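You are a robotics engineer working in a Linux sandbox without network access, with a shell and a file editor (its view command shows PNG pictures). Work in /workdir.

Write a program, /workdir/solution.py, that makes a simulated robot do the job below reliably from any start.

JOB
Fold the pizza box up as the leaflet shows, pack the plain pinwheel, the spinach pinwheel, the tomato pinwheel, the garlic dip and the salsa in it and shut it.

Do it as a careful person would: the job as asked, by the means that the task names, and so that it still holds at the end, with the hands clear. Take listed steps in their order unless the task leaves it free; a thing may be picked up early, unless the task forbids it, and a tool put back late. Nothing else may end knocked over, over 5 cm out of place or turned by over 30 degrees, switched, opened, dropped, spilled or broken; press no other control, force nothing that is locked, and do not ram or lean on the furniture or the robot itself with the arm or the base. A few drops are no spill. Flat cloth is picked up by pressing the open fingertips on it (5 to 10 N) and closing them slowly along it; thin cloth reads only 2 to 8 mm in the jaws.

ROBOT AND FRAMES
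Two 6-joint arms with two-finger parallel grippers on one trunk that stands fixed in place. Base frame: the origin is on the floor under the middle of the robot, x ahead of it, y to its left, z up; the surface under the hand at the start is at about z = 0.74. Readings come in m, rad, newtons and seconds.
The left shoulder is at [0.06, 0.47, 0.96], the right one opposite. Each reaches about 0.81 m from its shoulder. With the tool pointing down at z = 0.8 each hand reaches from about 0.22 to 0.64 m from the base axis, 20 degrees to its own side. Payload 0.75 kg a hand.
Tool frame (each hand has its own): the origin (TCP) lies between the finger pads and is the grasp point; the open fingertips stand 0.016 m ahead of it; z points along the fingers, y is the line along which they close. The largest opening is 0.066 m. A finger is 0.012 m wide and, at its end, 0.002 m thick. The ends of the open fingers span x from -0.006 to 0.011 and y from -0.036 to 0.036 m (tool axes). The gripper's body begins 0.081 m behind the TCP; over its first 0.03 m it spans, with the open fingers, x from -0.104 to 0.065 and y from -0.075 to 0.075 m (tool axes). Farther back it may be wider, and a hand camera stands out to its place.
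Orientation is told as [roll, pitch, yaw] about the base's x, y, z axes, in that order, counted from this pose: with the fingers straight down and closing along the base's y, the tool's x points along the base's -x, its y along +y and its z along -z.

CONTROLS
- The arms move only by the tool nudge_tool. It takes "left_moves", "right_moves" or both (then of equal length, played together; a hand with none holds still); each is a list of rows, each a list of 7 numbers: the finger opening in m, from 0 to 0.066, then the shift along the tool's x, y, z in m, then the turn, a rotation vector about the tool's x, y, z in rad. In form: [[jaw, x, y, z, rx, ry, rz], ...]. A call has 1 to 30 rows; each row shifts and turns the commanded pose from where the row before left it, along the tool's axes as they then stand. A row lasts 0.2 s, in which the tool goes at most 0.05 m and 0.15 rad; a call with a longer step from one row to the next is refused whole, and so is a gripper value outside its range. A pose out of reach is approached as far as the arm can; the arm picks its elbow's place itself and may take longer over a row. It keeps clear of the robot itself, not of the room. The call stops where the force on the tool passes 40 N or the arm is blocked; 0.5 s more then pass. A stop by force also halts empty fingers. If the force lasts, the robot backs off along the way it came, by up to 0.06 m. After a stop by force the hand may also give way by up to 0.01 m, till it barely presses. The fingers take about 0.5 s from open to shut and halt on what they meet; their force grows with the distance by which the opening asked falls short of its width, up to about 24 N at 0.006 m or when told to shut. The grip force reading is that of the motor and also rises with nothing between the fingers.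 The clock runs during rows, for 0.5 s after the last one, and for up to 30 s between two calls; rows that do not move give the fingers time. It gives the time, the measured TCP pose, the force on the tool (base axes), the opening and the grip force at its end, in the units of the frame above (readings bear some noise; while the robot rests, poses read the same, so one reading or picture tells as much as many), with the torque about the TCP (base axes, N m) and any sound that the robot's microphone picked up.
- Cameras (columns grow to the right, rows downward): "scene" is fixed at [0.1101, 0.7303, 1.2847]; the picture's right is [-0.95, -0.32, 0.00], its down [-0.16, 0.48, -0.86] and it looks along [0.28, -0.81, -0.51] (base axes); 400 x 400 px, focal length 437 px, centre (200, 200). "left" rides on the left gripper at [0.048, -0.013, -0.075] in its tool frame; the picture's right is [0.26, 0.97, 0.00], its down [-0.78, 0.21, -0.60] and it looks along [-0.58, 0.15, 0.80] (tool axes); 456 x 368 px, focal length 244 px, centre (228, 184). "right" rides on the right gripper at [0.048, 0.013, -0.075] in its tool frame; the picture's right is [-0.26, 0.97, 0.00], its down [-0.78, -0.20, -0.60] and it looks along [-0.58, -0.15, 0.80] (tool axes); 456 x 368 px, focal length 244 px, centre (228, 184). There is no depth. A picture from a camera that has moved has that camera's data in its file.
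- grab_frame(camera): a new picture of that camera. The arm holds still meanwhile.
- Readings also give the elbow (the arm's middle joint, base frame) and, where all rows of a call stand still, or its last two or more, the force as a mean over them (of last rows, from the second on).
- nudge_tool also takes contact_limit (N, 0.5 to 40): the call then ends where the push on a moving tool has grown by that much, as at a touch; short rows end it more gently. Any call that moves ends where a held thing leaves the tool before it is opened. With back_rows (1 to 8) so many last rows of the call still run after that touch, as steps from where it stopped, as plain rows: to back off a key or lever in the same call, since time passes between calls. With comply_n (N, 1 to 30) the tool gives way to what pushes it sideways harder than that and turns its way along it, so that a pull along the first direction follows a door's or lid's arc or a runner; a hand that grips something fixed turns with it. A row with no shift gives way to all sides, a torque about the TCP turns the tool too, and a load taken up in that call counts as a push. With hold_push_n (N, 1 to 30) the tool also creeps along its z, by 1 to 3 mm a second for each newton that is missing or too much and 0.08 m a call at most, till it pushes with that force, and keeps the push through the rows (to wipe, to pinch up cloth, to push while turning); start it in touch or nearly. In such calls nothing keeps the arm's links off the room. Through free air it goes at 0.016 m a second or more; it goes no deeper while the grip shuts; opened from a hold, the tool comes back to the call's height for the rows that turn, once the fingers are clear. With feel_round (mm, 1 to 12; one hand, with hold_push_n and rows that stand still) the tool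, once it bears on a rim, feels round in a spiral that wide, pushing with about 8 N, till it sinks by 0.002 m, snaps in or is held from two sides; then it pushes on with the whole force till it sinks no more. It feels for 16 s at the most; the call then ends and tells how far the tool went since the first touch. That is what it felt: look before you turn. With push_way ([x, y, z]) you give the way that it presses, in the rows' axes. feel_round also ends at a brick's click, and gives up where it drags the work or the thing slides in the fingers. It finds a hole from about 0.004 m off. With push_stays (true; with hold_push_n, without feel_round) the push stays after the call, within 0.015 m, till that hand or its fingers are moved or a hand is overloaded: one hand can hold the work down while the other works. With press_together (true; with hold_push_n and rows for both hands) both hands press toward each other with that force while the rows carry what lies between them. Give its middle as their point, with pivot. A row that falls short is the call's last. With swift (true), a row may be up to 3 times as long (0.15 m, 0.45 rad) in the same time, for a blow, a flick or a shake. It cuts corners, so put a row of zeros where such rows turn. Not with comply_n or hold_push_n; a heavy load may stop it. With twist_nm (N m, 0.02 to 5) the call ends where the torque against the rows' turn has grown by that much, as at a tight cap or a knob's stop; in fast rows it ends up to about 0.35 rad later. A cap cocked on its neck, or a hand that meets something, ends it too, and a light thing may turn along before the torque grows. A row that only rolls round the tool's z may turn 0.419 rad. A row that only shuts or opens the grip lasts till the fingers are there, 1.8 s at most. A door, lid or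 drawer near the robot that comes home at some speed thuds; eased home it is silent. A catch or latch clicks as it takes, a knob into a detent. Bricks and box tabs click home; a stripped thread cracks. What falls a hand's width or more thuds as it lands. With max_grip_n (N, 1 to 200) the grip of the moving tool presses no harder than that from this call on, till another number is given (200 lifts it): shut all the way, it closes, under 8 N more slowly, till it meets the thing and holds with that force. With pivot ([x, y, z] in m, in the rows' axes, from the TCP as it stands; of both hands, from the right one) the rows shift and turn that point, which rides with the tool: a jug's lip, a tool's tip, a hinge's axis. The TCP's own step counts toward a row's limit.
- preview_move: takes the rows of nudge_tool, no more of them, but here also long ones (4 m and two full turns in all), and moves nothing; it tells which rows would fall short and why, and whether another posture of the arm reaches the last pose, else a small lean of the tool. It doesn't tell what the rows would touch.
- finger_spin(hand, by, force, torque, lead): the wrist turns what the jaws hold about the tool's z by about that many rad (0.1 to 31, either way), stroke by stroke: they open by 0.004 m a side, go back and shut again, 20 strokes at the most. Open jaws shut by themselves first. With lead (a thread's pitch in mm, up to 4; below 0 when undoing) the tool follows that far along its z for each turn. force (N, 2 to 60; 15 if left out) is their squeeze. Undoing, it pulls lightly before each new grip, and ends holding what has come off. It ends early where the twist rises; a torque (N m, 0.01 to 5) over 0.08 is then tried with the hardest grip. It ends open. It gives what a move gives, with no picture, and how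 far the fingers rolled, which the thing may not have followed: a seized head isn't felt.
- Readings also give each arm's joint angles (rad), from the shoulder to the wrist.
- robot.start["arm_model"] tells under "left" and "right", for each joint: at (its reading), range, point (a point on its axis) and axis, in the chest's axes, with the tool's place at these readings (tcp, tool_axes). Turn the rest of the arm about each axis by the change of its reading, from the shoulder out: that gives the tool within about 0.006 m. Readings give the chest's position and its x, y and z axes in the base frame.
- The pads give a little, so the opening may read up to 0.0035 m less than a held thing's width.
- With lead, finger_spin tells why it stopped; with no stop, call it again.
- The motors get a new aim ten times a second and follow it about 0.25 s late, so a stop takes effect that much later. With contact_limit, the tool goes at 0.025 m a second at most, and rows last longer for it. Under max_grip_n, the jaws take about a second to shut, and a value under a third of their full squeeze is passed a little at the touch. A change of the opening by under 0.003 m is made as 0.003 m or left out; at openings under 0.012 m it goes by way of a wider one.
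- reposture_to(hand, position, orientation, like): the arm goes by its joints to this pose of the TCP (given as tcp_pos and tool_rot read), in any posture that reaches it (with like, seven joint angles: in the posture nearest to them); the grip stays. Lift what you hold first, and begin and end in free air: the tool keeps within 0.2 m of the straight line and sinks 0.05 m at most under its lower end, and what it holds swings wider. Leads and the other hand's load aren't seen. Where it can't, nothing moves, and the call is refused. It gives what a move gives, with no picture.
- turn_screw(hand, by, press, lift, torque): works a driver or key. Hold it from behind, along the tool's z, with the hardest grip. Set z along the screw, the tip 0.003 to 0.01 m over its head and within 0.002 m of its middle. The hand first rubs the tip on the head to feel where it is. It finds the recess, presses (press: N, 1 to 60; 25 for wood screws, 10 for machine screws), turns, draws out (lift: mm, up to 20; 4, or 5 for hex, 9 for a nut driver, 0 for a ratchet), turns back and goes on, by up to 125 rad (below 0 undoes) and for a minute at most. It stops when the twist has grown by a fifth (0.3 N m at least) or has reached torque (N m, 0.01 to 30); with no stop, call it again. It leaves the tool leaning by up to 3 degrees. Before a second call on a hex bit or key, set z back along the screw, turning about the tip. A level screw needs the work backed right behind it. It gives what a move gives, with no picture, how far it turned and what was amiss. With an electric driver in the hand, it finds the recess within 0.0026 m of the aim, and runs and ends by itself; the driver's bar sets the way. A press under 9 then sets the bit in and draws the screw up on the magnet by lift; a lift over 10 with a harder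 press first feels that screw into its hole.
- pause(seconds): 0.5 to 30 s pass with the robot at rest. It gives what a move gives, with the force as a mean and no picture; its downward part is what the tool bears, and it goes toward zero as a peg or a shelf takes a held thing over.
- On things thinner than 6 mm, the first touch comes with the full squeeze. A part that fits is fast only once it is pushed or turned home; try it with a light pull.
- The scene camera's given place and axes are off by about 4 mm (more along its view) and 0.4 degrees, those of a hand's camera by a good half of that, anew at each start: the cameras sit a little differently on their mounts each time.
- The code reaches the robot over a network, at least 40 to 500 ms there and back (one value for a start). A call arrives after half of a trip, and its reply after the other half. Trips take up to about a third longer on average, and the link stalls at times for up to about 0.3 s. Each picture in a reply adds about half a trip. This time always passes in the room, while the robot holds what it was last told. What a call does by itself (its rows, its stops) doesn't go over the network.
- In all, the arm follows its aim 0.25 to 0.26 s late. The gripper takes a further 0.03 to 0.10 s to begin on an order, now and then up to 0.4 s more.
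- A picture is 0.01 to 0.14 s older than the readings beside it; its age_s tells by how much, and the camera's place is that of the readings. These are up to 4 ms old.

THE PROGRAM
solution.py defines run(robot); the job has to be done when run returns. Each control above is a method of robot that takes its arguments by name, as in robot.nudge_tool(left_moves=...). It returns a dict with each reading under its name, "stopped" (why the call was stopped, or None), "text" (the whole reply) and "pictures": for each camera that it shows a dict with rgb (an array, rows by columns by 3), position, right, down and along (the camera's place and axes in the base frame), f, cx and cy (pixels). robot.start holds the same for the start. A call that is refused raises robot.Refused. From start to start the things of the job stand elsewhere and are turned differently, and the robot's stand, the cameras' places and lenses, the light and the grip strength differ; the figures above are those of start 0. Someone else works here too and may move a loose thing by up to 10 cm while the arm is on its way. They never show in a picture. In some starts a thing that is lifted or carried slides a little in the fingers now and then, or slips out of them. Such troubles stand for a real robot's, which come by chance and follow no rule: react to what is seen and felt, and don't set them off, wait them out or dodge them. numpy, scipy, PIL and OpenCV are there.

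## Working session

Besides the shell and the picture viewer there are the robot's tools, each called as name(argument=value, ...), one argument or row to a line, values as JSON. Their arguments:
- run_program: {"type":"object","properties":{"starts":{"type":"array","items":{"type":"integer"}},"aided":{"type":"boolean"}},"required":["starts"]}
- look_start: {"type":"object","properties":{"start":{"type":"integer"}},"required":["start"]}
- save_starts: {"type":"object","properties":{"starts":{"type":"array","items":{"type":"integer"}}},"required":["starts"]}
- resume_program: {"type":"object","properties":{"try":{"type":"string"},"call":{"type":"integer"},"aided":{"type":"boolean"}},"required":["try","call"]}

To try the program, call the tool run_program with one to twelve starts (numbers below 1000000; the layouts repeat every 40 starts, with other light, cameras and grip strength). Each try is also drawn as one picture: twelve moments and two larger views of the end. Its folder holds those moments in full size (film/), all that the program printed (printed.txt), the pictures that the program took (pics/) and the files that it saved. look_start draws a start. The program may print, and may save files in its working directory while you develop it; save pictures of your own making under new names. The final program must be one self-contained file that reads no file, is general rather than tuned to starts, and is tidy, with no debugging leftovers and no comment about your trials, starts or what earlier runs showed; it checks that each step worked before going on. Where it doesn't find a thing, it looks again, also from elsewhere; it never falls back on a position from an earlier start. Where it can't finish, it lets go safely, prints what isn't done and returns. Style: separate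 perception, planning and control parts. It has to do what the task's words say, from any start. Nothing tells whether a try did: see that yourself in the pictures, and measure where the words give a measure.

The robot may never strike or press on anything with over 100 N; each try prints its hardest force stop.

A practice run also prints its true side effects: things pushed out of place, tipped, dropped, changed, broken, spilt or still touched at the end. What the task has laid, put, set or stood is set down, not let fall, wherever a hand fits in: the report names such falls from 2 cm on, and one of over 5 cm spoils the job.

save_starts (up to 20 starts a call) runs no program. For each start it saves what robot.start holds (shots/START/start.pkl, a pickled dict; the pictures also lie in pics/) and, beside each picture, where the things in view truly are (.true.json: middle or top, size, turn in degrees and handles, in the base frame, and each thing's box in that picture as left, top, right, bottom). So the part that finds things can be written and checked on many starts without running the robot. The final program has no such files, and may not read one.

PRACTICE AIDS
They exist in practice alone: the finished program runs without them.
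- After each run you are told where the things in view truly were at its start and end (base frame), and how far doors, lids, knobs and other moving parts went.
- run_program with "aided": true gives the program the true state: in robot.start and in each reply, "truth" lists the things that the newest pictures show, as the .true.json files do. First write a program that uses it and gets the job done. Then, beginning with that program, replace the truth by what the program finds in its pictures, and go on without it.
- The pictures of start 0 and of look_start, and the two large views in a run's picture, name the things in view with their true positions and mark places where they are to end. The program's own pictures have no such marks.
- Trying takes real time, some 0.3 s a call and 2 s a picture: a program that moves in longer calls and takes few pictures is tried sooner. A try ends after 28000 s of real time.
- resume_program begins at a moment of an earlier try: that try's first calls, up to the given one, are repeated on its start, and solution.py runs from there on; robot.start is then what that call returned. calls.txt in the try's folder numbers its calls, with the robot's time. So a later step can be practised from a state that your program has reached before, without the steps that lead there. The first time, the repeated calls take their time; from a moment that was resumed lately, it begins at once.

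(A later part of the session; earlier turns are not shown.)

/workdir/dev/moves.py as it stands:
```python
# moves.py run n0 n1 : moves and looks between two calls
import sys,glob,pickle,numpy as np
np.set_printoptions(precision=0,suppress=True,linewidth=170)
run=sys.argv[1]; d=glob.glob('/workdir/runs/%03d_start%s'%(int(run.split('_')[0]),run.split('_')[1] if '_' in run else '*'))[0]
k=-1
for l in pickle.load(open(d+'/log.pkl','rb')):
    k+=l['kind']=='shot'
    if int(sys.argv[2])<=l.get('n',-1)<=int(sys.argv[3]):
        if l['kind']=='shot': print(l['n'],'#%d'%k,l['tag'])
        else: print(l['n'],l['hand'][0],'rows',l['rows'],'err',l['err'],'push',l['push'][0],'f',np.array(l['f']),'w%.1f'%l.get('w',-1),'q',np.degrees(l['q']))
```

```bash
cd /workdir && cat src/c_plan.py src/c_plan3.py
```

```text
# ======================================================================================
# PLANNING
# ======================================================================================

FREE = np.zeros((2, 3))
Step = namedtuple("Step", "pose jaw push box", defaults=(None, FREE, None))


def pushing(force, at=0.0):
    """A force that the hand exerts, `at` millimetres from its middle along its closing line."""
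    return np.array([force, np.multiply(force, at)])


def down(newtons, at=0.0):
    return pushing(-Z * newtons, at)


Action = namedtuple("Action", "options holds", defaults=((),))
AMPLE, ENOUGH, TOO_TIGHT = 14, 3, -3     # millimetres to spare, beyond the margins of things
MOST_EFFORT = 15000                      # postures to try in one search for a place


class Trouble(Exception):
    """A step that cannot be done or did not work."""


def at_crease(crease, out, along, up, rise, flip, skew=0.0, offset=0.0):
    """A hand pose in a crease's frame. The hand's back points `rise` degrees up from the flat
    panel, leans by `skew` along the crease, and its jaws close across the crease. The point
    (out, along, up) lies `offset` from the hand's middle toward the inner finger."""
    grasp = pose(np.array([[0, 0, -1], [-flip, 0, 0], [0, flip, 0.0]]))
    return crease @ shift(out, along, up) @ turn(Y, -rise) @ shift(z=-offset) @ turn(Z, skew) @ grasp


def on_panel(crease, angle, out, along, flip, skew=0.0, ahead=0.0):
    """The hand with its fingertips on either face of a panel that is folded by `angle`."""
    return at_crease(crease @ turn(Y, -angle), out, along, 0, ahead, flip, skew)


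# ---- keeping clear -------------------------------------------------------------------

def block(frame, low, high, margin, rounded=False):
    """A solid between two corners (mm) of a frame, to be kept `margin` millimetres away from."""
    low, high = np.array(low, float), np.array(high, float)
    return inverse(frame @ shift(*(low + high) / 2)), np.abs(high - low) / 2 * MM, margin * MM, rounded


def disc_block(foot, margin):
    return block(pose(position=foot), (-RADIUS, -RADIUS, 0), (RADIUS, RADIUS, HEIGHT), margin, True)


def tray_blocks(tray):
    """The tray, and the space over it where the goods may lie."""
    corner, inner = TRAY * [0.5, 0.5, 1], TRAY * [0.5, 0.5, 0] + [-15, -15, TRAY_FLOOR + HEIGHT]
    return [block(tray, high * [-1, -1, -3], high, 8) for high in (corner, inner)]


def rim_blocks(tray):
    corner = TRAY * [0.5, 0.5, 1]
    return [block(tray @ turn(Z, half), low, corner, 0) for half in (0, 180)
            for low in ((corner[0] - TRAY_RIM, -corner[1], 0), (-corner[0], corner[1] - TRAY_RIM, 0))]


def beam(a, b, radius, margin):
    frame = pose(Rotation.align_vectors([b - a], [Z])[0].as_matrix(), a)
    return block(frame, (-radius, -radius, -radius), (radius, radius, np.linalg.norm(b - a) / MM + radius), margin)


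class Solids:
    def __init__(self, blocks):
        self.to_local, self.halves, self.margins, self.rounded = (np.array(part) for part in zip(*blocks))

    def gap(self, points, radii):
        """How many millimetres a set of balls has to spare."""
        local = points @ self.to_local[:, :3, :3].transpose(0, 2, 1) + self.to_local[:, None, :3, 3]
        local[self.rounded] = np.linalg.norm(local[self.rounded, :, :2], axis=2)[..., None] * X + local[self.rounded] * Z
        beyond = np.abs(local) - self.halves[:, None]
        distance = np.linalg.norm(np.maximum(beyond, 0), axis=2) + np.minimum(beyond.max(2), 0)
        return (distance - radii - self.margins[:, None]).min() / MM


HAND_PARTS = [((-35, -75, -127), (35, 75, -97)), ((-104, -25, -150), (-35, 25, -100)), ((35, -30, -125), (62, 30, -90))]
FINGER_SECTIONS = np.array([(0, -1.3, 8.2, 0, 3), (15, -7, 11, 1.5, 9), (30, -12, 14, 3, 15), (50, -19, 17, 5, 22),
                            (75, -25, 17, 7, 28)])     # so far behind the tip: least and most x, least and most y


def hand_points(pitch):
    return np.concatenate([
        np.stack(np.meshgrid(*[np.linspace(a, b, int((b - a) / pitch) + 2) for a, b in zip(*part)]), -1).reshape(-1, 3)
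        for part in HAND_PARTS]) * MM


def finger_points(backs):
    sections = np.array([np.interp(backs, FINGER_SECTIONS[:, 0], column) for column in FINGER_SECTIONS.T]).T
    return np.array([(x, y, -back) for back, x0, x1, y0, y1 in sections for x in (x0, (x0 + x1) / 2, x1) for y in (y0, y1)])


def both_fingers(points, jaw):
    points = (points + [0, jaw / 2, 0]) * MM
    return np.r_[points, points * [1, -1, 1]]


HAND_POINTS, FINGER_POINTS = hand_points(26), finger_points(FINGER_SECTIONS[:, 0])
FINE_HAND_POINTS, FINE_FINGER_POINTS = hand_points(8), finger_points(np.arange(0, 76, 4))
ROBOT = Solids([block(np.eye(4), (-200, -620, 770), (160, 620, 830), 22)]
               + [block(pose(position=shoulder), low, high, 22) for shoulder in SHOULDER.values()
                  for low, high in (((-100, -100, -130), (90, 100, -85)), ((-55, -55, -85), (55, 55, 30)))])


def arm_balls(T, joints, jaw):
    """Balls (middles, radii) that cover a hand, its wrist and its forearm; the fingers' come first."""
    hand = apply(T, np.r_[both_fingers(FINGER_POINTS, jaw), HAND_POINTS])
    links = np.r_[np.linspace(apply(T, (0, 0, -0.15)), joints[4], 3), np.linspace(joints[4], joints[2], 9)[1:]]
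    return np.r_[hand, links], np.r_[np.zeros(len(hand)), np.full(len(links), 0.036)]


def box_blocks(box, margin):
    return [block(frame, PANELS[name].outline.min(0) / MM, PANELS[name].outline.max(0) / MM, margin)
            for name, frame in box.frames().items()]


def table_block(margin):
    return block(np.eye(4), (-1000, -1500, 0), (1500, 1500, TABLE / MM), margin)


class Room:
    """What the arms must keep clear of, and ways and viewpoints that do so."""

    def __init__(self, tracker, arms):
        self.tracker, self.arms, self.random, self.effort = tracker, arms, np.random.default_rng(0), 0
        self.things = {"unseen": [block(np.eye(4), (500, -900, 740), (900, 900, 1010), 0),
                                  block(np.eye(4), (150, -900, 740), (900, 900, 870), 0)]}

    def _things(self, but=()):
        return [part for name, thing in self.things.items() if name not in but for part in thing]

    def _arm_blocks(self, hand, q, jaw, margin):
        T, joints = self.tracker.arm(hand, q)
        return [block(T, *part, margin) for part in HAND_PARTS] + [
            block(T, (-20, -jaw / 2 - 22, -97), (16, jaw / 2 + 22, 0), margin - 10),
            beam(apply(T, (0, 0, -0.15)), joints[4], 36, margin), beam(joints[4], joints[2], 36, margin),
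            beam(joints[2], joints[1], 40, margin)]

    def solids(self, hand):
        """All that is in the way of a hand that travels."""
        other = self.arms[OTHER[hand]]
        return Solids([table_block(12)] + self._things() + box_blocks(self.tracker.box, 26 if self.arms[hand].loaded else 14)
                      + self._arm_blocks(other.hand, other.q, other.jaw, 30))

    def gap(self, hand, q, jaw, solids):
        """The millimetres that a posture has to spare; the joints' ends and a straight wrist count as well."""
        T, _, joints = arm_chain(hand, q)
        reach = (0.602 - np.linalg.norm(joints[4] - joints[0])) / MM
        return min(ROBOT.gap(*arm_balls(T, joints, jaw)), solids.gap(*arm_balls(*self.tracker.arm(hand, q), jaw)),
                   (joint_margin(q) - 0.04) * 200, (q[4] - 0.22) * 200, reach)

    def spare(self, plan, holder=None, floor=-1000):
        """The millimetres that an arm has to spare while its fingers work on the box, beside
        a hand that holds the box down. Below `floor`, the exact figure does not matter."""
        blocks = self._things(("tray", "goods") if plan.close else ())
        if holder:
            blocks += self._arm_blocks(holder.hand, self.tracker.joints_for(holder.hand, holder.contact), holder.start.jaw, 25)
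        solids, least, postures = Solids(blocks), np.inf, [None]
        for step in plan.samples:
            self.effort += 1
            postures.append(self.tracker.joints_for(plan.hand, step.pose, postures[-1]))
            least = -1000 if postures[-1] is None else min(least, self.gap(plan.hand, postures[-1], step.jaw, solids))
            if least <= floor:
                return least
        for step, q in zip(plan.samples, postures[1:]):
            points, radii = (part[2 * len(FINGER_POINTS):] for part in arm_balls(*self.tracker.arm(plan.hand, q), 0))
            gap = Solids([table_block(2)] + (box_blocks(step.box, 2) if step.box else [])).gap(points, radii)
            least = min(least, gap) if gap < 0 else least
        if plan.close:
            points, solids = np.r_[both_fingers(FINE_FINGER_POINTS, plan.start.jaw), FINE_HAND_POINTS], Solids(plan.close)
            least = min(least, *(3 * solids.gap(apply(step.pose, points), 0) for step in plan["near"][1:]))
        return least

    def room_for(self, box):
        """The millimetres that the box has to spare at its place."""
        points = np.concatenate([apply(frame, RIMS[name][0][::3]) for name, frame in box.frames().items()])
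        return min(Solids(self._things()).gap(points, 0) + 6, ROBOT.gap(points, 0) + 16)

    def _room_on_way(self, plan, box):
        """The millimetres that the box has to spare while it is moved, if that is too little and less than it has now."""
        least = min((self.room_for(step.box) for step in plan.samples if step.box), default=AMPLE)
        return least if least < min(0, self.room_for(box)) - 2 else AMPLE

    def choose(self, action, box, floor=-1000):
        """The first way of doing an action that has ample room, or else the roomiest: (spare, option, hold)."""
        best, most = (floor, None, None), self._room_on_way(action.options[0](box), box)
        for hold in action.holds or [None]:
            holder = hold and hold(box)
            limit = min(most, self.spare(holder, floor=best[0])) if hold else most
            for option in action.options:
                if best[0] >= limit:
                    break
                spare = min(limit, self.spare(option(box), holder, best[0]))
                if spare > best[0]:
                    best = spare, option, hold
            if best[0] >= most:
                break
        return best

    def place_for(self, needs, liked, box, carry):
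        """The place nearest to a liked one where the box has room for some actions, given as
        (action, crease angles), and to which `carry` can bring it: (spare, place)."""
        def distance(offset):
            return np.linalg.norm(np.multiply(offset, (1, 0.7, 2.5)))

        best, self.effort = (TOO_TIGHT, None), 0
        for offset in sorted(itertools.product(range(-45, 46, 15), range(-80, 81, 20), range(-15, 16, 5)), key=distance):
            if self.effort > MOST_EFFORT or best[0] >= max(ENOUGH + 1 - distance(offset) / 40, AMPLE - distance(offset) / 4):
                break
            place = on_table(liked[0] + offset[0] * MM, liked[1] + offset[1] * MM, np.radians(liked[2] + offset[2]))
            spare = min(AMPLE, self.room_for(box.placed(place)) + AMPLE / 2)
            for need in list(needs) if spare > best[0] else ():
                spare = min(spare, self.choose(need[0], box.bent(need[1]).placed(place), best[0] + 1)[0])
                if spare <= best[0] + 1:
                    needs, spare = [need] + [other for other in needs if other is not need], best[0]
                    break
            if spare > best[0]:
                way = self.choose(carry(place), box, max(best[0] - AMPLE / 2, TOO_TIGHT))
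                if way[1]:
                    best = max(best, (min(spare, way[0] + AMPLE / 2), place), key=lambda pair: pair[0])
        return best

    def route(self, hand, goal, jaw):
        """Postures that lead through free air from where the arm is to the goal."""
        start, solids = self.arms[hand].aim_q, self.solids(hand)
        nodes = [start, goal] + [q for end in (start, goal) for q in self._ways_out(hand, end)]
        ends = [(q, min(0, self.gap(hand, q, jaw, solids)) - 1.5) for q in (start, goal)]

        def free(a, b):
            for k in sorted(steps(0, 1, 0.014 / max(travel(a, b), 1e-6)), key=lambda k: abs(k - 0.5)):
                q = a + k * (b - a)
                allowed = min(least * max(0, 1 - travel(q, end) / 0.12) for end, least in ends)
                if self.gap(hand, q, jaw, solids) < allowed - 0.5:
                    return False
            return True

        known = {}
        for _ in range(5):
            lengths = np.array([[travel(a, b) + 0.1 * np.abs(a - b).max() + 0.02 for b in nodes] for a in nodes])
            while True:
                for pair in (pair for pair, ok in known.items() if not ok):
                    lengths[pair] = lengths[pair[::-1]] = np.inf
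                before = dijkstra(lengths, indices=1, return_predecessors=True)[1]
                if before[0] < 0:
                    break
                path = [0]
                while path[-1] != 1:
                    path.append(before[path[-1]])
                for pair in zip(path, path[1:]):
                    if pair not in known:
                        known[pair] = free(nodes[pair[0]], nodes[pair[1]])
                    if not known[pair]:
                        break
                else:
                    return [nodes[k] for k in path[1:]]
            tries = (start + self.random.random(6) * (goal - start) + self.random.normal([0, -0.3, 0, 0, 0, 0], 0.35)
                     for _ in range(400))
            nodes += itertools.islice((q for q in tries if self.gap(hand, q, jaw, solids) > 8), 10)
        raise Trouble(f"the {hand} hand finds no free way")

    def _ways_out(self, hand, q):
        T = self.tracker.hand_pose(hand, q)
        poses = [T @ shift(z=-40), T @ shift(z=-90), shift(z=50) @ T, shift(z=130) @ T]
        postures = [self.tracker.joints_for(hand, place, q) for place in poses]
        return [q for q in postures + [q - [0, 0.25, 0, 0, 0, 0], q - [0, 0.6, -0.1, 0, 0, 0]] if q is not None]

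    def viewpoints(self, hand, target, like, distances, spread=50, count=40):
        """Free postures, turned up to `spread` degrees from the pose `like`, that show the target above the fingers."""
        solids, found = self.solids(hand), []
        focal, centre, _ = self.tracker.lens[hand]
        for _ in range(count * 15):
            turned = self.random.uniform(-1, 1, 3) * np.radians(spread) * [0.8, 0.8, 1.4]
            place = pose(like[:3, :3] @ spin(turned)) @ self.tracker.mount[hand]
            ray = place[:3, :3] @ np.r_[(self.random.uniform((180, 75), (290, 125)) - centre) / focal, 1]
            place[:3, 3] = target - ray / np.linalg.norm(ray) * self.random.uniform(*distances)
            q = self.tracker.joints_for(hand, place @ inverse(self.tracker.mount[hand]))
            if q is not None and ray[2] < -0.3 and self.gap(hand, q, OPEN, solids) > 6:
                found.append(q)
            if len(found) == count:
                break
        return found


def travel(a, b):
    """About how far the hand's parts go between two postures, in metres."""
    return np.abs(a - b) @ [0.5, 0.5, 0.4, 0.2, 0.2, 0.1]


def leaning(hand, place, lean):
    """The hand over a place, its back leaning toward its shoulder and its camera on that side."""
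    away = place - SHOULDER[hand]
    return pose(position=place) @ turn(Z, np.degrees(np.arctan2(away[1], away[0]))) @ turn(Y, -lean) @ DOWN


# ---- the ways in which each action may be done, the best first -------------------------

FLIPS = (1, -1)
ALONG_WALL = (0, -35, 35, -65, 65)


def lifting(name):
    return Action([partial(edge_lift, name, flip, along) for along in ((0,) if "ear" in name else ALONG_WALL) for flip in FLIPS])


def squeezing(name):
    return Action([partial(squeeze_up, name, flip, along) for along in ALONG_WALL for flip in FLIPS])


def pinching(grasps, course, holds=(), push=FREE):
    return Action([partial(handling, grasp, course, push=push) for grasp in grasps], holds)


def slanting_ear_grasps(side):
    s = SIDES[side]
    return [Grasp(side + " back ear", 40, 4 * s, flip, skew * s, SCOOP) for skew in (12, 3, 22) for flip in FLIPS]


def wall_grasps(name, angle=None, out=27, aside=55, askew=18):
    return [Grasp(name, out, along, flip, skew, angle)
            for skew in (0, -askew, askew) for along in (0, -aside, aside) for flip in FLIPS]


def floor_holds():
    """The left hand keeps the box in place."""
    return [partial(hold_down, "left", (u, v, CARD / 2), lean, heading, OPEN) for u, v, lean, heading in (
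        (0, 10, 32, 100), (0, 20, 38, 115), (-30, 38, 32, 90), (40, 36, 37, 98), (-25, 20, 38, 112), (45, 22, 39, 112))]


def tilting(side):
    """A slanting ear serves as a handle to give its side a first bend."""
    return pinching(slanting_ear_grasps(side), partial(bend, {side + " side": 50}))


def overbending(name):
    return pinching(wall_grasps(name, 84, 33), partial(bend, {name: 146}))


def overbending_wing(wing, held=True):
    return pinching(wall_grasps(wing, 84, 24, 30, 10), partial(wing_bend, wing), floor_holds() if held else ())


def rolling(ear):
    up = SIDES[ear.split()[0]] * (1 if "back" in ear else -1)
    return pinching([Grasp(ear, 36, 4 * up, flip, skew * up) for skew in (90, 78, 102) for flip in FLIPS],
                    partial(bend, {ear: 150}), floor_holds() if "back" in ear else ())


def tipping_forward():
    grasps = [Grasp(side + " side", 30, -along * SIDES[side], flip, -skew * SIDES[side])
              for side in ("near", "far") for skew in (35, 45) for along in (65, 35) for flip in FLIPS]
    holds = [partial(hold_down, "left", (0, 135, CARD / 2), lean, heading, 14) for lean in (30, 37) for heading in (100, 120)]
    return pinching(grasps, partial(tip, "front wall", 52, 26), holds)


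def rolling_over():
    return Action([partial(roll_over, along, flip, skew) for skew in (15, 27) for along in (15, 40) for flip in FLIPS],
                  [partial(hold_down, "right", (u, -35, CARD / 2), lean, -90, OPEN, newtons=16) for lean in (34, 26) for u in (0, 30)])


def seating_tabs():
    return Action([partial(tab_seat, along, flip, skew) for skew in (0, -15, 15) for along in (0, -35, 35) for flip in FLIPS])


def pressing_wall_top():
    return Action([partial(hold_down, "right", (0, 98, 52), lean, heading, OPEN, newtons=25) for lean in (0, 15) for heading in (-90, 90)])


def pressing_lid():
    return Action([partial(hold_down, "right", (0, v, 49), lean, -90, OPEN, newtons=18) for v in (45, 20) for lean in (10, 22, 32)])


def tipping_back():
    return pinching(wall_grasps("front wall"), partial(tip, "back wall", 84, 29), push=down(7))


def raising_wing(wing):
    s = SIDES[wing.split()[0]]
    return pinching([Grasp(wing, 22, -54 * s, flip, -skew * s) for skew in (65, 78, 90) for flip in FLIPS],
                    partial(bend, {wing: 118}), floor_holds())


def raising_flap():
    return pinching([Grasp("flap", 20, along, flip, skew) for skew in (0, -15, 15) for along in (0, -35, 35) for flip in FLIPS],
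                    partial(bend, {"flap": 146}), floor_holds())


def pushing_lid(shut=False):
    tucks = [partial(flap_tuck, across, lean) for lean in (36, 41) for across in (0, -30)]
    return Action([partial(lid_push, shut, across, skew) for skew in (0, -20, 20) for across in (0, -30, 30)],
                  tucks if shut else floor_holds())


SPOTS = [(39, -30), (-40, -36), (-3, 7), (38, 46), (-40, 48)]
SPARE_SPOTS = [(u, v) for v in range(-56, 57, 14) for u in range(-56, 57, 14)]
PACKING_LEANS = 30, 22, 37, 14, 44


def setting_down(spot, leans=PACKING_LEANS, beside=()):
    return Action([partial(set_down, spot, heading, lean, list(beside)) for lean in leans for heading in (-26, -13, -40, 0, 20)])


def picking_up(foot, lean, beside):
    return Action([partial(pick_up, heading, lean + more, beside, foot) for more in (0, -8, 8, -15, 15)
                   for heading in (-25, 0, 25, -50, 50, -75, 75)])


def toppling(face, others):
    return Action([partial(topple, face, heading, lean, [disc_block(place, 0) for place in others])
                   for lean in PACKING_LEANS for heading in (0, -30, 30)])


def ferrying(room, foot, others, tray, box):
    """How to take up the disc at `foot` and how to set it down on a free spot in the box, at about the same lean."""
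    beside, best, takes = [disc_block(place, 0) for place in others] + rim_blocks(tray), (-3, None, None), {}
    taken = [apply(inverse(box.floor), place)[:2] / MM for place in others]

    def free(spots):
        return [spot for spot in spots if all(np.linalg.norm(spot - place) > 2 * RADIUS + 2 for place in taken)]

    for spots, enough in ((free(SPOTS), 6), (free(SPARE_SPOTS), 0)):
        for spot, lean in itertools.product(spots, PACKING_LEANS):
            if best[0] >= enough:
                break
            spare, put, _ = room.choose(setting_down(spot, [lean], beside), box, best[0])
            if put:
                takes[lean] = takes.get(lean) or room.choose(picking_up(foot, lean, beside), box)
                best = max(best, (min(spare, takes[lean][0]), takes[lean][1], put), key=lambda way: way[0])
    if not best[1]:
        raise Trouble("there is no room for the hand")
    return partial(pick_up, *best[1].args[:-1]), best[2]


def carrying(box, place):
    grasps = wall_grasps("front wall") if box.angles["inner wall"] > 80 else []
    for side in SIDES:
        if box.angles[side + " side"] > 55:
            grasps += wall_grasps(side + " side", max(84, box.angles[side + " side"]))
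        elif box.angles[side + " back ear"] > 12:
            grasps += slanting_ear_grasps(side)
    return pinching(grasps, partial(slide, place))


def dragging(box, place):
    return Action([partial(drag, (u, v, CARD / 2), lean, heading, place)
                   for v in (-90, -170, 0) for u in (0, 50, -50) for lean, heading in ((0, -90), (20, -120))])
```

```bash
cd /workdir && sed -n 19,66p runs/076_start163/out.txt | cut -c1-250; python3 dev/rolls.py 076 2>/dev/null | tail -30 | cut -c1-220
```

```text
214 DONE b t=516 [344 -233 -3.4d] FS=84 FFE=80 FBE=-3 NS=82 NFE=78 NBE=-3 
215 == handling[(far side, 27, 0, 1, 0, 84), slide]  spare 14 t=517 [344 -233 -3.4d] FS=84 FFE=80 FBE=-3 NS=82 NFE=78 NBE=-3
223 == handling[(far side, 30, -65, 1, -35, None), tip] hold_down[left, (0, 135, 1.3), 30, 100, 14] spare 14 t=538 [346 -175 -0.7d] FS=84 FFE=80 FBE=-3 NS=82 NFE=78 NBE=-3
243 == roll_over[15, -1, 27] hold_down[(30, -35, 1.3), 34, -90, 66.0] spare 4 t=593 [348 -178 -0.6d] FW=27 FS=82 FFE=81 FBE=-3 NS=80 NFE=80 NBE=-3
   STOP 269 stopped in row 1 (left hand): the held thing left the tool; the commanded pose is now the measured one
   STOP 274 stopped in row 1 (left hand): the held thing left the tool; the commanded pose is now the measured one
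284    grip w31.6 g19 86.4 46.6 100.6 tab v70.2 z13.5 (-13 72 6.9) (-13 103 5.7) lean2  
286    grip w31.2 g18 86.5 45.5 101.9 tab v70.4 z13.5 (-13 73 6.8) (-13 104 5.6) lean2  
288    grip w30.8 g21 86.7 43.7 104.5 tab v71.1 z13.1 (-13 73 6.4) (-13 104 4.9) lean2  
289    latched w30.4 g22 86.9 42.9 105.8 tab v71.5 z12.8 (-13 73 6.6) (-13 104 4.9) lean3  
   STOP 291 stopped in row 3 (left hand): the force on the tool passed its limit at 40 N (the readings are from after the stop); the
roll the front wall over: the inner wall does not go home; trying again
302   #68 r diff m370 s2.1 z1 err 8 16 0.7d FW=64+28~3 WT=48-16~4 IW=63-3~4 FFE=86-5~4 FBE=-3+3~1 NS=85-4~1
305 == roll_over[40, -1, 15] hold_down[(30, -35, 1.3), 34, -90, 66.0] spare 9 t=693 [340 -174 2.6d] FW=64 WT=48 IW=63 FS=86 FFE=86 FBE=-3 NS=85 NFE=86 NBE=-3
roll the front wall over: the left hand finds no free way; trying again
316 == roll_over[40, -1, 15] hold_down[(30, -35, 1.3), 34, -90, 66.0] spare 9 t=723 [338 -173 2.6d z2 r1 p0] FW=63 WT=48 IW=63 FS=86 FFE=86 FBE=-3 NS=85 NFE=86 NBE=-3
roll the front wall over: the left hand finds no free way; trying again
326 == roll_over[40, -1, 15] hold_down[(30, -35, 1.3), 34, -90, 66.0] spare 10 t=744 [338 -174 2.3d z2 r1 p0] FW=63 WT=48 IW=63 FS=86 FFE=86 FBE=-3 NS=85 NFE=85 NBE=-3
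roll the front wall over: the left hand finds no free way; trying again
336 == roll_over[40, -1, 15] hold_down[(30, -35, 1.3), 34, -90, 66.0] spare 10 t=762 [338 -174 2.4d z3 r1 p0] FW=62 WT=48 IW=63 FS=86 FFE=86 FBE=-2 NS=85 NFE=85 NBE=-3
roll the front wall over: the left hand finds no free way; trying again
346 == roll_over[40, -1, 15] hold_down[(30, -35, 1.3), 34, -90, 66.0] spare 10 t=780 [337 -175 2.2d z3 r1 p0] FW=62 WT=48 IW=63 FS=86 FFE=86 FBE=-2 NS=85 NFE=85 NBE=-3
350   #91 r uncl m116 s0.8 z2 err 7 8 0.7d FW=52+22~1 WT=48-11~2 IW=60+8~3 FS=86-4~0 FFE=86-8~8
   STOP 368 stopped in row 1 (left hand): the force on the tool passed its limit at 40 N (the readings are from after the stop); the
roll the front wall over: the left hand was stopped; trying again
383 == handling[(far side, 27, 0, 1, 0, np.float64(84.7315309092361)), slide]  spare 14 t=867 [339 -179 2.4d] FW=42 WT=51 IW=56 FS=86 FFE=87 FBE=-2 NS=85 NFE=85 NBE=-3
400 == roll_over[40, 1, 15] hold_down[(30, -35, 1.3), 34, -90, 66.0] spare 14 t=900 [373 -152 -0.3d] FW=42 WT=51 IW=56 FS=84 FFE=87 FBE=-2 NS=85 NFE=85 NBE=-3
406   #104 l diff m338 s1.8 z0 err 6 -1 -0.1d WT=51+5~2 IW=56-3~2
roll the front wall over: the box is not where it was; trying again
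417 == roll_over[40, 1, 15] hold_down[(30, -35, 1.3), 34, -90, 66.0] spare 14 t=938 [376 -151 -0.4d] FW=42 WT=51 IW=56 FS=84 FFE=87 FBE=-2 NS=85 NFE=85 NBE=-3
426   #111 l diff m334 s1.6 z0 err 7 -0 -0.0d WT=51+5~2 IW=56-3~2
   STOP 444 stopped in row 1 (left hand): the held thing left the tool; the commanded pose is now the measured one
   STOP 448 stopped in row 1 (left hand): the held thing left the tool; the commanded pose is now the measured one
   STOP 452 stopped in row 1 (left hand): the held thing left the tool; the commanded pose is now the measured one
   STOP 456 stopped in row 1 (left hand): the held thing left the tool; the commanded pose is now the measured one
459    grip w8.6 g22 89.9 71.4 108.8 tab v95.2 z1.0 (-38 103 3.7) (-38 94 3.8) lean0  
461    grip w8.6 g22 89.9 71.0 109.2 tab v95.3 z1.1 (-36 103 15.9) (-36 95 16.0) lean0  
462    grip8 w9.0 g9 89.9 71.0 109.1 tab v95.2 z1.1 (-35 103 16.3) (-35 94 16.4) lean0  
469    grip w8.6 g22 89.8 74.6 105.7 tab v95.2 z0.7 (-40 103 13.9) (-40 94 13.9) lean-0  
470    grip11 w8.6 g12 89.8 74.6 105.6 tab v95.1 z0.7 (-39 103 13.9) (-39 94 13.9) lean-0  
477    grip w8.6 g22 89.7 76.2 104.1 tab v95.2 z0.5 (-35 103 14.7) (-35 95 14.7) lean-0  
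478    grip11 w8.6 g12 89.7 76.2 104.1 tab v95.2 z0.5 (-35 103 14.7) (-35 94 14.7) lean-0  
483    latched w9.0 g12 89.7 76.7 103.6 tab v95.1 z0.4 (-35 103 14.9) (-35 94 15.1) lean1  
496 == roll_over[40, 1, 15] hold_down[(30, -35, 1.3), 34, -90, 66.0] spare 14 t=1046 [375 -151 -0.3d] FW=90 WT=76 IW=102 FS=89 FFE=90 FBE=-2 NS=89 NFE=90 NBE=-3
506   #118 l diff m390 s5.9 z0 err 9 -1 -0.0d WT=76-55~3 IW=102-34~3 NS=89-4~1
roll the front wall over: the box is not where it was; trying again
TROUBLE Trouble('could not roll the front wall over')
076_161 [40,-1,15]  27 84 78 |   1  -1  -5  -1   1   3   3   4   7  10  14 | F16 y-0 | 4 4 | w8.6 g15 89.9 70.6 109.6 | 7 80.1
076_161 [40,-1,15]  90 89 89 | -12 -11  -8  -8  -7  -3  -2 -17  -6  -2   1 | F1 y3 | 5 8 | w8.6 g20 89.6 80.8 99.7 | 1 80.8
076_163 [15,-1,27]  27 82 80 |   1  -4  -4  -0   2   3   3   4   6  10   5 | F18 y-0 | 7 3 | w31.6 g19 86.4 46.6 100.6 | 3 42.9
076_163 [40,-1,15]  62 86 85 |  -7  -8  -6  -5  -4  -2  -2   2   7   0   0 | F9 y5 | 5 11 | - | 0 
076_163 [40,1,15]   42 84 85 | -12  -8  -7  -6  -6  -6  -5  -3  -8  -5  -0 | F3 y3 | 7 -0 | w8.6 g22 89.9 71.4 108.8 | 7 76.7
076_174 [40,-1,27]  27 82 82 |  -0  -2  -6  -1   1   2   2   2   4   7 -13 | F17 y0 | -1 1 | w8.3 g31 89.6 80.2 100.2 | 1 80.2
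076_177 [40,-1,15]  27 83 80 |  -0  -1  -5  -2   1   2   1   2   4   8  -8 | F17 y0 | -3 -0 | w8.4 g28 89.6 81.1 99.4 | 1 81.1
076_20  [40,-1,27]  28 82 79 |  -0  -1  -6  -2   0   2  -1 -10  -8  -3   3 | F15 y2 | -1 0 | w8.2 g33 90.0 70.7 109.5 | 7 80.3
076_21  [40,-1,27]  27 83 81 |   1  -2  -5  -2   0   1  -2  -2  -7  -7  -1 | F16 y1 | 5 2 | w8.5 g28 89.8 74.8 105.5 | 3 80.2
076_22  [40,-1,15]  27 84 81 |  -1   0  -6  -3  -0   2   1   2   5   9  -2 | F15 y1 | 2 2 | w8.4 g27 89.6 80.3 100.2 | 1 80.3
076_23  [40,-1,15]  27 82 80 |  -1   0  -1  -2   0   2   2   3   6  11  16 | F19 y2 | 2 1 | w8.4 g26 89.6 79.5 101.0 | 3 80.3
076_24  [40,-1,27]  27 83 78 |   1  -3  -5  -1   1   3   2  -0   2   3  -8 | F16 y0 | 2 -4 | w8.4 g29 89.6 80.6 99.9 | 1 80.6
076_25  [40,-1,15]  27 84 82 |  -1  -3  -5  -2   1   2   2   4   5  10  14 | F15 y1 | 2 4 | w8.3 g32 89.8 74.7 105.6 | 7 79.8
076_26  [40,-1,15]  27 83 79 |  -1  -1  -6  -2   0   2   1   3   5   8  -8 | F15 y1 | 3 1 | w8.5 g26 90.0 70.3 109.8 | 7 80.2
076_27  [15,-1,27]  27 83 80 |  -0  -1  -5  -2  -0   1  -1 -14  -7  -2   4 | F16 y1 | -3 1 | w8.4 g33 89.8 73.6 106.7 | 3 80.2
```

```bash
cd /workdir && grep -n "class Tracker" src/b_see.py && sed -n '/^class Tracker/,$p' src/b_see.py
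```

```text
365:class Tracker:
class Tracker:
    """Keeps one estimate of the box's place, its creases and the errors of arms and cameras,
    and corrects it by fitting the box's outline to each picture (an iterated Kalman filter)."""

    def __init__(self, start):
        self.state, self.covariance = np.zeros(len(FIRST_SPREAD)), np.diag(FIRST_SPREAD ** 2)
        self.state[PART["place"]] = 0.37, -0.14, 0
        self.mount, self.lens, self.white, self.free_views, self.rival = {}, {}, {}, {}, {}
        self.lookalikes, self.locked = [], {}
        for hand in SIGN:
            shot = start["pictures"][hand]
            place = pose(np.array([shot["right"], shot["down"], shot["along"]]).T, shot["position"])
            place[:3, :3] = Rotation.from_matrix(place[:3, :3]).as_matrix()
            self.mount[hand] = inverse(read_pose(start, hand)) @ place
            self.lens[hand] = shot["f"], np.array([shot["cx"], shot["cy"]]) - 0.5, shot["rgb"].shape[:2]

    # ---- what the estimate says

    @property
    def box(self):
        return self._box(self.state)

    @staticmethod
    def _box(state):
        return Box(on_table(*state[PART["place"]]), zip(CREASES, np.degrees(state[PART["creases"]])))

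    @staticmethod
    def _joint_errors(state, hand, q, heading):
        load = gravity_torques(hand, q)
        side = np.clip(load / 0.03 + heading, -1, 1)
        return (state[PART[hand, "joints"]] + state[PART[hand, "flex"]] * load + state[PART[hand, "play"]] * side,
                load, side)

    def hand_pose(self, hand, q):
        errors = self._joint_errors(self.state, hand, q, 0)[0]
        return self._base(self.state, hand) @ arm_chain(hand, q + errors)[0]

    def joints_for(self, hand, T, like=None):
        """The joint readings at which the hand truly has this pose; None if it is too far."""
        offsets = self.state[PART[hand, "joints"]]
        true = arm_joints(hand, inverse(self._base(self.state, hand)) @ T, None if like is None else like + offsets)
        if true is None:
            return None
        return true - self._joint_errors(self.state, hand, true - offsets, 0)[0]

    @staticmethod
    def _base(state, hand):
        shoulder = pose(position=SHOULDER[hand])
        return shoulder @ small_pose(state[PART[hand, "base"]]) @ inverse(shoulder)

    def _view(self, state, hand, q, heading=0):
        """The hand's pose, its camera, and how each unknown of the arm moves that camera."""
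        errors, load, side = self._joint_errors(state, hand, q, heading)
        T, axes, points = arm_chain(hand, q + errors)
        T = self._base(state, hand) @ T @ small_pose(state[PART["wobble"]])
        place = T @ self.mount[hand] @ small_pose(state[PART[hand, "mount"]])
        moves = np.zeros((len(state), 6))
        joints = np.c_[np.cross(points, axes), axes]
        for part, twists in (("joints", joints), ("flex", joints * load[:, None]), ("play", joints * side[:, None]),
                             ("base", six_twists(pose(position=SHOULDER[hand]))), ("mount", six_twists(place))):
            moves[PART[hand, part]] = twists
        moves[PART["wobble"]] = six_twists(T)
        return T, Camera(place, self.lens[hand]), moves

    def arm(self, hand, q):
        """The hand's pose and the joints' places, quickly and to a few millimetres."""
        T, _, points = arm_chain(hand, q + self.state[PART[hand, "joints"]])
        base = self.state[PART[hand, "base"]][:3]
        T[:3, 3] += base
        return T, points + base

    def camera(self, hand, q, heading=0):
        return self._view(self.state, hand, q, heading)[1]

    def hidden(self, hand, width, loaded=False):
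        """The part of a hand camera's picture that its own fingers cover, and what they carry."""
        camera = Camera(self.mount[hand] @ small_pose(self.state[PART[hand, "mount"]]), self.lens[hand])
        mask = np.zeros(camera.shape, np.uint8)
        load = [(HELD + 32 * np.r_[ROUND, np.roll(ROUND, 1, 1), np.roll(ROUND, 2, 1)]) * MM] if loaded else []
        for hull in finger_hulls(width) + load:
            cv2.fillConvexPoly(mask, cv2.convexHull(np.rint(camera.pixels(hull)).astype(np.int32)), 1)
        return grown(mask, 5 + int(2500 * np.sqrt(np.diag(self.covariance)[PART[hand, "mount"]][:3].max())))

    @staticmethod
    def bends(creases):
        """How each unknown changes some creases, in degrees."""
        return np.degrees(np.eye(len(FIRST_SPREAD))[PART["creases"]][[CREASES.index(name) for name in creases]])

    def misses(self, hand, T, panel):
        """How each unknown makes a hand in this pose miss its place on a panel, in millimetres."""
        q = self.joints_for(hand, T)
        if q is None:
            return np.zeros((0, len(self.state)))
        moves, carried = self._view(self.state, hand, q)[2], self._box_moves(self.box)
        moves[PART[hand, "mount"]] = moves[PART["wobble"]] = 0
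        carried[PART["creases"]] *= CARRIES[list(PANELS).index(panel), :, None]
        moves -= carried
        return (moves[:, :3] + np.cross(moves[:, 3:], T[:3, 3])).T / MM

    def doubt(self, measures, hand=None, view=None):
        """The standard deviation of some measures, as a root mean square. With `hand` and `view`,
        what will be left of it after a picture taken with those joint angles."""
        covariance = self._with_fresh_wobble()
        if view is not None:
            box, (_, camera, moves) = self.box, self._view(self.state, hand, view)
            outline = outline_of(box, camera)
            slopes, weights = self._slopes(box, camera, moves, outline)
            weights *= 0.5 * (sample(self._free_view(hand), outline.pixels) > 0.5)
            covariance = np.linalg.inv(np.linalg.inv(covariance) + slopes.T @ (slopes * weights[:, None]))
        return np.sqrt(np.trace(measures @ covariance @ measures.T) / max(len(measures), 1))

    def contrast(self, hand, view):
        """How many pixels of a picture taken with those joint angles would tell the estimate from its rival."""
        camera = self.camera(hand, view)
        one, other = (outline_of(box, camera).drawn for box in (self.box, self.box.bent(self.rival)))
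        return self._free_view(hand)[grown(one ^ other, -2)].sum()

    def _free_view(self, hand):
        if hand not in self.free_views:
            self.free_views[hand] = (~self.hidden(hand, OPEN)).astype(np.float32)
        return self.free_views[hand]

    def _with_fresh_wobble(self):
        """The covariance for a new picture, whose own small error of pose has nothing to do with the last one's."""
        wobble, covariance = PART["wobble"], self.covariance.copy()
        self.state[wobble], covariance[wobble], covariance[:, wobble] = 0, 0, 0
        covariance[wobble, wobble] = np.diag(FIRST_SPREAD[wobble] ** 2)
        return covariance

    # ---- what the robot's own doing says

    def expect(self, box=None, slip=0.0, creases=(), or_else=()):
        """Takes over a foreseen box, which may be off by `slip` millimetres and by some degrees in `creases`.
        If the action has failed, some creases will rather have about the angles `or_else`."""
        box, self.rival = box or self.box, {**self.rival, **dict(or_else)}
        self.state[PART["place"]] = *box.floor[:2, 3], np.arctan2(box.floor[1, 0], box.floor[0, 0])
        self.state[PART["creases"]] = np.radians([box.angles[name] for name in CREASES])
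        self.covariance += self._slack(slip, 1.8, creases)

    def lock(self, angles):
        """Takes some creases as fixed for good."""
        self.locked, self.rival, chosen = angles, {}, np.radians(self.bends(angles))
        others = np.eye(len(self.state)) - chosen.T @ chosen
        self.state = others @ self.state + chosen.T @ np.radians(list(angles.values()))
        self.covariance = others @ self.covariance @ others + chosen.T @ chosen * np.radians(0.6) ** 2

    def _slack(self, slip, bent, creases=()):
        """A covariance for the box's place, for some creases, and for all other creases that are bent."""
        angles, spread = self.box.angles, np.zeros(len(self.state))
        spread[PART["place"]] = slip * MM, slip * MM, slip * MM / 0.2
        spread[PART["creases"]] = np.radians([dict(creases).get(name, bent * (abs(angles[name]) > 8)) * (name not in self.locked)
                                              for name in CREASES])
        return np.diag(spread ** 2)

    # ---- what a picture says

    def sight(self, hand, q, heading, width, rgb, loaded=False):
        if hand not in self.white:
            self.white[hand] = white_balance(rgb)
        camera = self.camera(hand, q, heading)
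        table = np.array([(0.1, -0.9, TABLE), (0.9, -0.9, TABLE), (0.9, 0.7, TABLE), (0.1, 0.7, TABLE)])
        plain = (camera.draw([table]) > 0) & ~grown(camera.draw(self.lookalikes), 6)
        return Sight(hand, q, heading, width, Picture(rgb, self.white[hand], self.hidden(hand, width, loaded), plain))

    @staticmethod
    def _box_moves(box):
        """How each unknown of the box moves what hangs on it."""
        moves, hinges = np.zeros((len(FIRST_SPREAD), 6)), np.array(list(box.frames().values())[1:])
        moves[PART["place"]] = np.r_[X, 0, 0, 0], np.r_[Y, 0, 0, 0], twist(Z, box.floor[:3, 3])
        moves[PART["creases"]] = np.c_[np.cross(hinges[:, :3, 1], hinges[:, :3, 3]), -hinges[:, :3, 1]]
        return moves

    def _slopes(self, box, camera, moves, outline):
        """How each unknown moves each point of the outline across it, in pixels, and the points' weights."""
        gradients = camera.gradients(outline.points, outline.normals)
        slopes = np.c_[gradients, np.cross(outline.points, gradients)] @ (self._box_moves(box) - moves).T
        slopes[:, PART["creases"]] *= CARRIES[outline.panels]
        noise = 0.5 ** 2 + (np.linalg.norm(gradients, axis=1) * 0.5 * MM) ** 2
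        return slopes, np.minimum(outline.lengths / 25, 1) / noise

    def _finger_terms(self, sight, T, camera, moves, reach):
        points, ways, inward = finger_edges(sight.width)
        pixels = camera.pixels(apply(T, points))
        normals = (camera.pixels(apply(T, points + ways)) - pixels)[:, ::-1] * [1, -1]
        normals /= np.linalg.norm(normals, axis=1, keepdims=True)
        normals *= -np.sign(((camera.pixels(apply(T, points + inward)) - pixels) * normals).sum(1, keepdims=True))
        gradients = camera.gradients(apply(T, points), normals)
        slopes, mount = np.zeros((len(points), len(moves))), PART[sight.hand, "mount"]
        slopes[:, mount] = -np.c_[gradients, np.cross(apply(T, points), gradients)] @ moves[mount].T
        return slopes, np.full(len(points), 0.3), sight.picture.finger_edges(pixels, normals, min(reach, 14))

    def _fit(self, sight, seed, mean, prior, reaches):
        state, picture = seed.copy(), sight.picture
        for reach in reaches:
            T, camera, moves = self._view(state, sight.hand, sight.q, sight.heading)
            box = self._box(state)
            outline = outline_of(box, camera)
            rim = picture.card_edges(outline.pixels, outline.normals, reach)
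            terms = [(*self._slopes(box, camera, moves, outline), rim)]
            if sight.width > 60:
                terms.append(self._finger_terms(sight, T, camera, moves, reach))
            slopes, weights, gaps = map(np.concatenate, zip(*terms))
            weights = np.where(np.isnan(gaps), 0, weights / (1 + (np.nan_to_num(gaps) / (0.4 * reach)) ** 2) ** 2)
            weights /= max(1, reach / 4) ** 2
            information = prior + slopes.T @ (slopes * weights[:, None])
            state += np.linalg.solve(information, slopes.T @ (weights * np.nan_to_num(gaps)) - prior @ (state - mean))
        clear = sample(grown(picture.open, -4).astype(np.float32), outline.pixels) > 0.5
        matched = outline.lengths[np.abs(np.nan_to_num(rim, nan=9)) < 2].sum()
        misfit = picture.misfit(outline.drawn) & (camera.draw(self._coloured(box, camera)) == 0)
        stray = (misfit & grown(outline.drawn, 14)).sum() / max(outline.lengths[clear].sum(), 50)
        surprise = (state - mean) @ prior @ (state - mean)
        return Fit(state, information, misfit.sum() - 2 * matched + 15 * surprise, matched, stray, surprise)

    def _coloured(self, box, camera):
        """Where the box need not look like card: its slots, the print on its lid, and what may be packed in it."""
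        lid = box.frame("lid")
        return (faces(box.floor, (-76, 86, -2), (76, 102, 2))
                + (faces(lid, (15, -80, 0), (180, 80, 0)) if apply(inverse(lid), camera.place[:3, 3])[2] < 0 else [])
                + (faces(box.floor, (-85, -85, 0), (85, 85, 22)) if self.locked else []))

    def _places(self, sight, within):
        """Likely places of the whole box, up to `within` metres from where it was."""
        frames = self.box.placed(np.eye(4)).frames()
        card = np.concatenate([apply(frames[name], (RIMS[name][0][::4] + 0.3 * PANELS[name].outline.mean(0)) / 1.3)
                               for name in PANELS])
        filled = np.concatenate([apply(frames[name], k * RIMS[name][0] + (1 - k) * PANELS[name].outline.mean(0))
                                 for name in PANELS for k in (0.2, 0.4, 0.6, 0.8, 1)])
        ground = np.mgrid[-0.2:0.2:0.012, -0.44:0.26:0.012, 0:1].reshape(3, -1).T
        gap = np.linalg.norm(ground[:, None, :2] - filled[:, :2], axis=2).min(1)
        x, y, yaw = self.state[PART["place"]]
        offsets = np.arange(-within, within + 1e-6, 0.012)
        evidence = sight.picture.card.astype(np.float32) - sight.picture.pale
        places = likely_places([(self.camera(sight.hand, sight.q), evidence)], card, ground[(gap > 0.014) & (gap < 0.03)],
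                               x + offsets, y + offsets, yaw + np.radians(np.arange(-48, 49, 4)))
        return [place for _, place in places]

    def _best_fit(self, sight, mean, covariance, places):
        prior, coarse = np.linalg.inv(covariance), (40, 26, 16, 10, 7, 5, 4, 3)

        def better(best, seed, reaches):
            return min(best, self._fit(sight, seed, mean, prior, reaches), key=lambda fit: fit.cost)

        best = self._fit(sight, mean, mean, prior, coarse)
        for place in places:
            best = better(best, np.r_[place, mean[3:]], coarse)
        for index in range(PART["creases"].start, PART["creases"].stop):
            spread = np.sqrt(covariance[index, index])
            for sigmas in (-2, -1, 1, 2) if spread > np.radians(4) else ():
                seed = best.state.copy()
                seed[index] = mean[index] + sigmas * spread
                best = better(best, seed, coarse[3:])
        return better(best, best.state, coarse[5:])

    def correct(self, sight, search=0.0):
        """Fits the estimate to a picture, and tells whether the box is seen to be as fitted.
        With `search`, the box may lie that many metres from where it was."""
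        covariance = self._with_fresh_wobble()
        covariance[PART["place"], PART["place"]] += np.diag([search, search, 0.5 * bool(search)]) ** 2
        places = self._places(sight, search) if search else []
        means = [(self.state, covariance)]
        if self.rival:
            chosen = np.radians(self.bends(self.rival))
            change = np.radians(list(self.rival.values())) - chosen @ self.state
            means.append((self.state + chosen.T @ change,
                          covariance + chosen.T * np.clip(0.35 * np.abs(change), 0.2, 0.35) ** 2 @ chosen))
        for slack in (0, self._slack(8, 7)):
            best, *others = sorted((self._best_fit(sight, mean, spread + slack, places) for mean, spread in means),
                                   key=lambda fit: fit.cost)
            self.last = best
            if best.stray < 1.5 and best.surprise < 45:
                break
        else:
            return DIFFERS
        if best.matched < 120:
            return UNCLEAR
        undecided = [self._box(other.state).angles for other in others
                     if other.cost < best.cost + 250 and np.abs(other.state - best.state).max() > 0.15]
        self.state, self.covariance = best.state, np.linalg.inv(best.information)
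        self.rival = {name: angles[name] for angles in undecided for name in self.rival}
        return FITS
```

```bash
cd /workdir && python3 dev/moves.py 76_163 283 302 | cut -c1-200; python3 dev/moves.py 76_163 362 374 | cut -c1-200
```

```text
283 l rows 1 err [ -6. -11.   1.] push [ 0.  0. -2.] f [  9. -30.  -3.] w31.6 q [ 72.  62.  49. -27.  61.  86.]
284 l rows 1 err [ -6. -11.   1.] push [ 0.  0. -2.] f [  8. -23.  -2.] w31.6 q [ 72.  62.  49. -27.  61.  86.]
285 l rows 1 err [ -6. -11.   2.] push [ 0.  0. -5.] f [  5. -13.   0.] w31.6 q [ 72.  62.  49. -27.  61.  86.]
286 l rows 1 err [ -7. -10.   1.] push [ 0.  0. -5.] f [  5. -13.  -1.] w31.2 q [ 72.  62.  49. -27.  61.  86.]
287 l rows 1 err [ -8. -10.   1.] push [ 0.  0. -9.] f [  4. -10.   0.] w30.8 q [ 71.  62.  49. -25.  61.  86.]
288 l rows 1 err [ -8. -10.   1.] push [ 0.  0. -9.] f [  5. -12.   0.] w30.8 q [ 71.  62.  49. -25.  61.  86.]
289 l rows 1 err [ -9. -10.   1.] push [  0.   0. -12.] f [  8. -20.   4.] w30.4 q [ 71.  62.  49. -24.  61.  86.]
290 l rows 1 err [-8. -6.  4.] push [0. 0. 0.] f [ 1. -9. -4.] w45.6 q [ 72.  61.  50. -27.  62.  86.]
292 l rows 3 err [0. 0. 0.] push [0. 0. 0.] f [-5. 14.  5.] w49.5 q [ 73.  59.  53. -27.  64.  87.]
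293 r rows 10 err [-0.  2. -2.] push [0. 0. 0.] f [ 6.  4. -4.] w65.9 q [  18.   17.  121.   56.   45. -108.]
295 r rows 19 err [-1.  0.  2.] push [0. 0. 0.] f [-1. -1. -6.] w65.9 q [ 26.  13. 121.  66.  49.   9.]
296 #65 r fits m489 s0.1 z5 err 6 23 0.4d FW=64+28~4 WT=48+38~7 IW=63+31~7 NS=85-3~2 NFE=86+5~9
297 r rows 13 err [-1. -0. -1.] push [0. 0. 0.] f [-10.  -4.   0.] w65.9 q [24. 25. 98. 53. 63. 84.]
298 #66 r fits m842 s0.2 z14 err 7 22 0.3d FW=64+28~3 WT=48-19~4 IW=63-7~9 FFE=86-4~4 FBE=-3+3~1 NS=85-3~2
299 r rows 19 err [ 1. -1.  1.] push [0. 0. 0.] f [ 5.  2. -4.] w65.9 q [ 15.  19. 138. 104.  60.  -9.]
300 #67 r fits m383 s0.2 z3 err 7 22 0.4d FW=64+28~3 WT=48-18~4 IW=63-5~4 FFE=86-3~4 FBE=-3+3~1 NS=85-3~1
301 r rows 10 err [-1.  0. -1.] push [0. 0. 0.] f [ 4.  1. -5.] w65.9 q [ 11.  18. 146. 105.  58. -73.]
302 #68 r diff m370 s2.1 z1 err 8 16 0.7d FW=64+28~3 WT=48-16~4 IW=63-3~4 FFE=86-5~4 FBE=-3+3~1 NS=85-4~1
362 l rows 1 err [ 1.  6. -5.] push [ 0. -3. -9.] f [-2. 13. 10.] w32.8 q [68. 41. 81. -9. 35. 84.]
363 l rows 1 err [ 1.  5. -4.] push [  1.  -3. -10.] f [-3. 15. 12.] w30.8 q [ 68.  43.  78. -10.  40.  84.]
364 l rows 1 err [ 1.  5. -2.] push [ 1. -4. -9.] f [-4. 18. 13.] w30.8 q [ 69.  43.  76. -11.  43.  85.]
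365 l rows 1 err [ 1.  5. -2.] push [ 1. -5. -9.] f [-5. 19. 15.] w30.8 q [ 69.  44.  76. -12.  43.  85.]
366 l rows 1 err [1. 6. 2.] push [ -0.   1. -11.] f [-3.  8. 19.] w33.9 q [ 69.  45.  72. -12.  47.  85.]
367 l rows 1 err [1. 6. 7.] push [  1.  -2. -11.] f [-11.  26.  26.] w36.7 q [ 70.  47.  68. -12.  50.  85.]
369 l rows 1 err [0. 0. 0.] push [0. 0. 0.] f [ 4. -9.  5.] w40.6 q [ 70.  48.  65. -12.  54.  84.]
370 l rows 1 err [0. 1. 0.] push [0. 0. 0.] f [-2.  5.  1.] w55.0 q [ 70.  48.  65. -12.  54.  84.]
371 l rows 3 err [-0.  3. -3.] push [0. 0. 0.] f [  5. -13.  -2.] w54.6 q [ 71.  41.  68. -12.  58.  85.]
372 r rows 10 err [-0. -1. -3.] push [0. 0. 0.] f [ 6.  3. -4.] w65.9 q [  19.   17.  121.   55.   46. -110.]
374 r rows 25 err [-0.  1. -1.] push [0. 0. 0.] f [-5. -4.  2.] w65.9 q [ 30.  18. 119.  63.  51.  42.]
```

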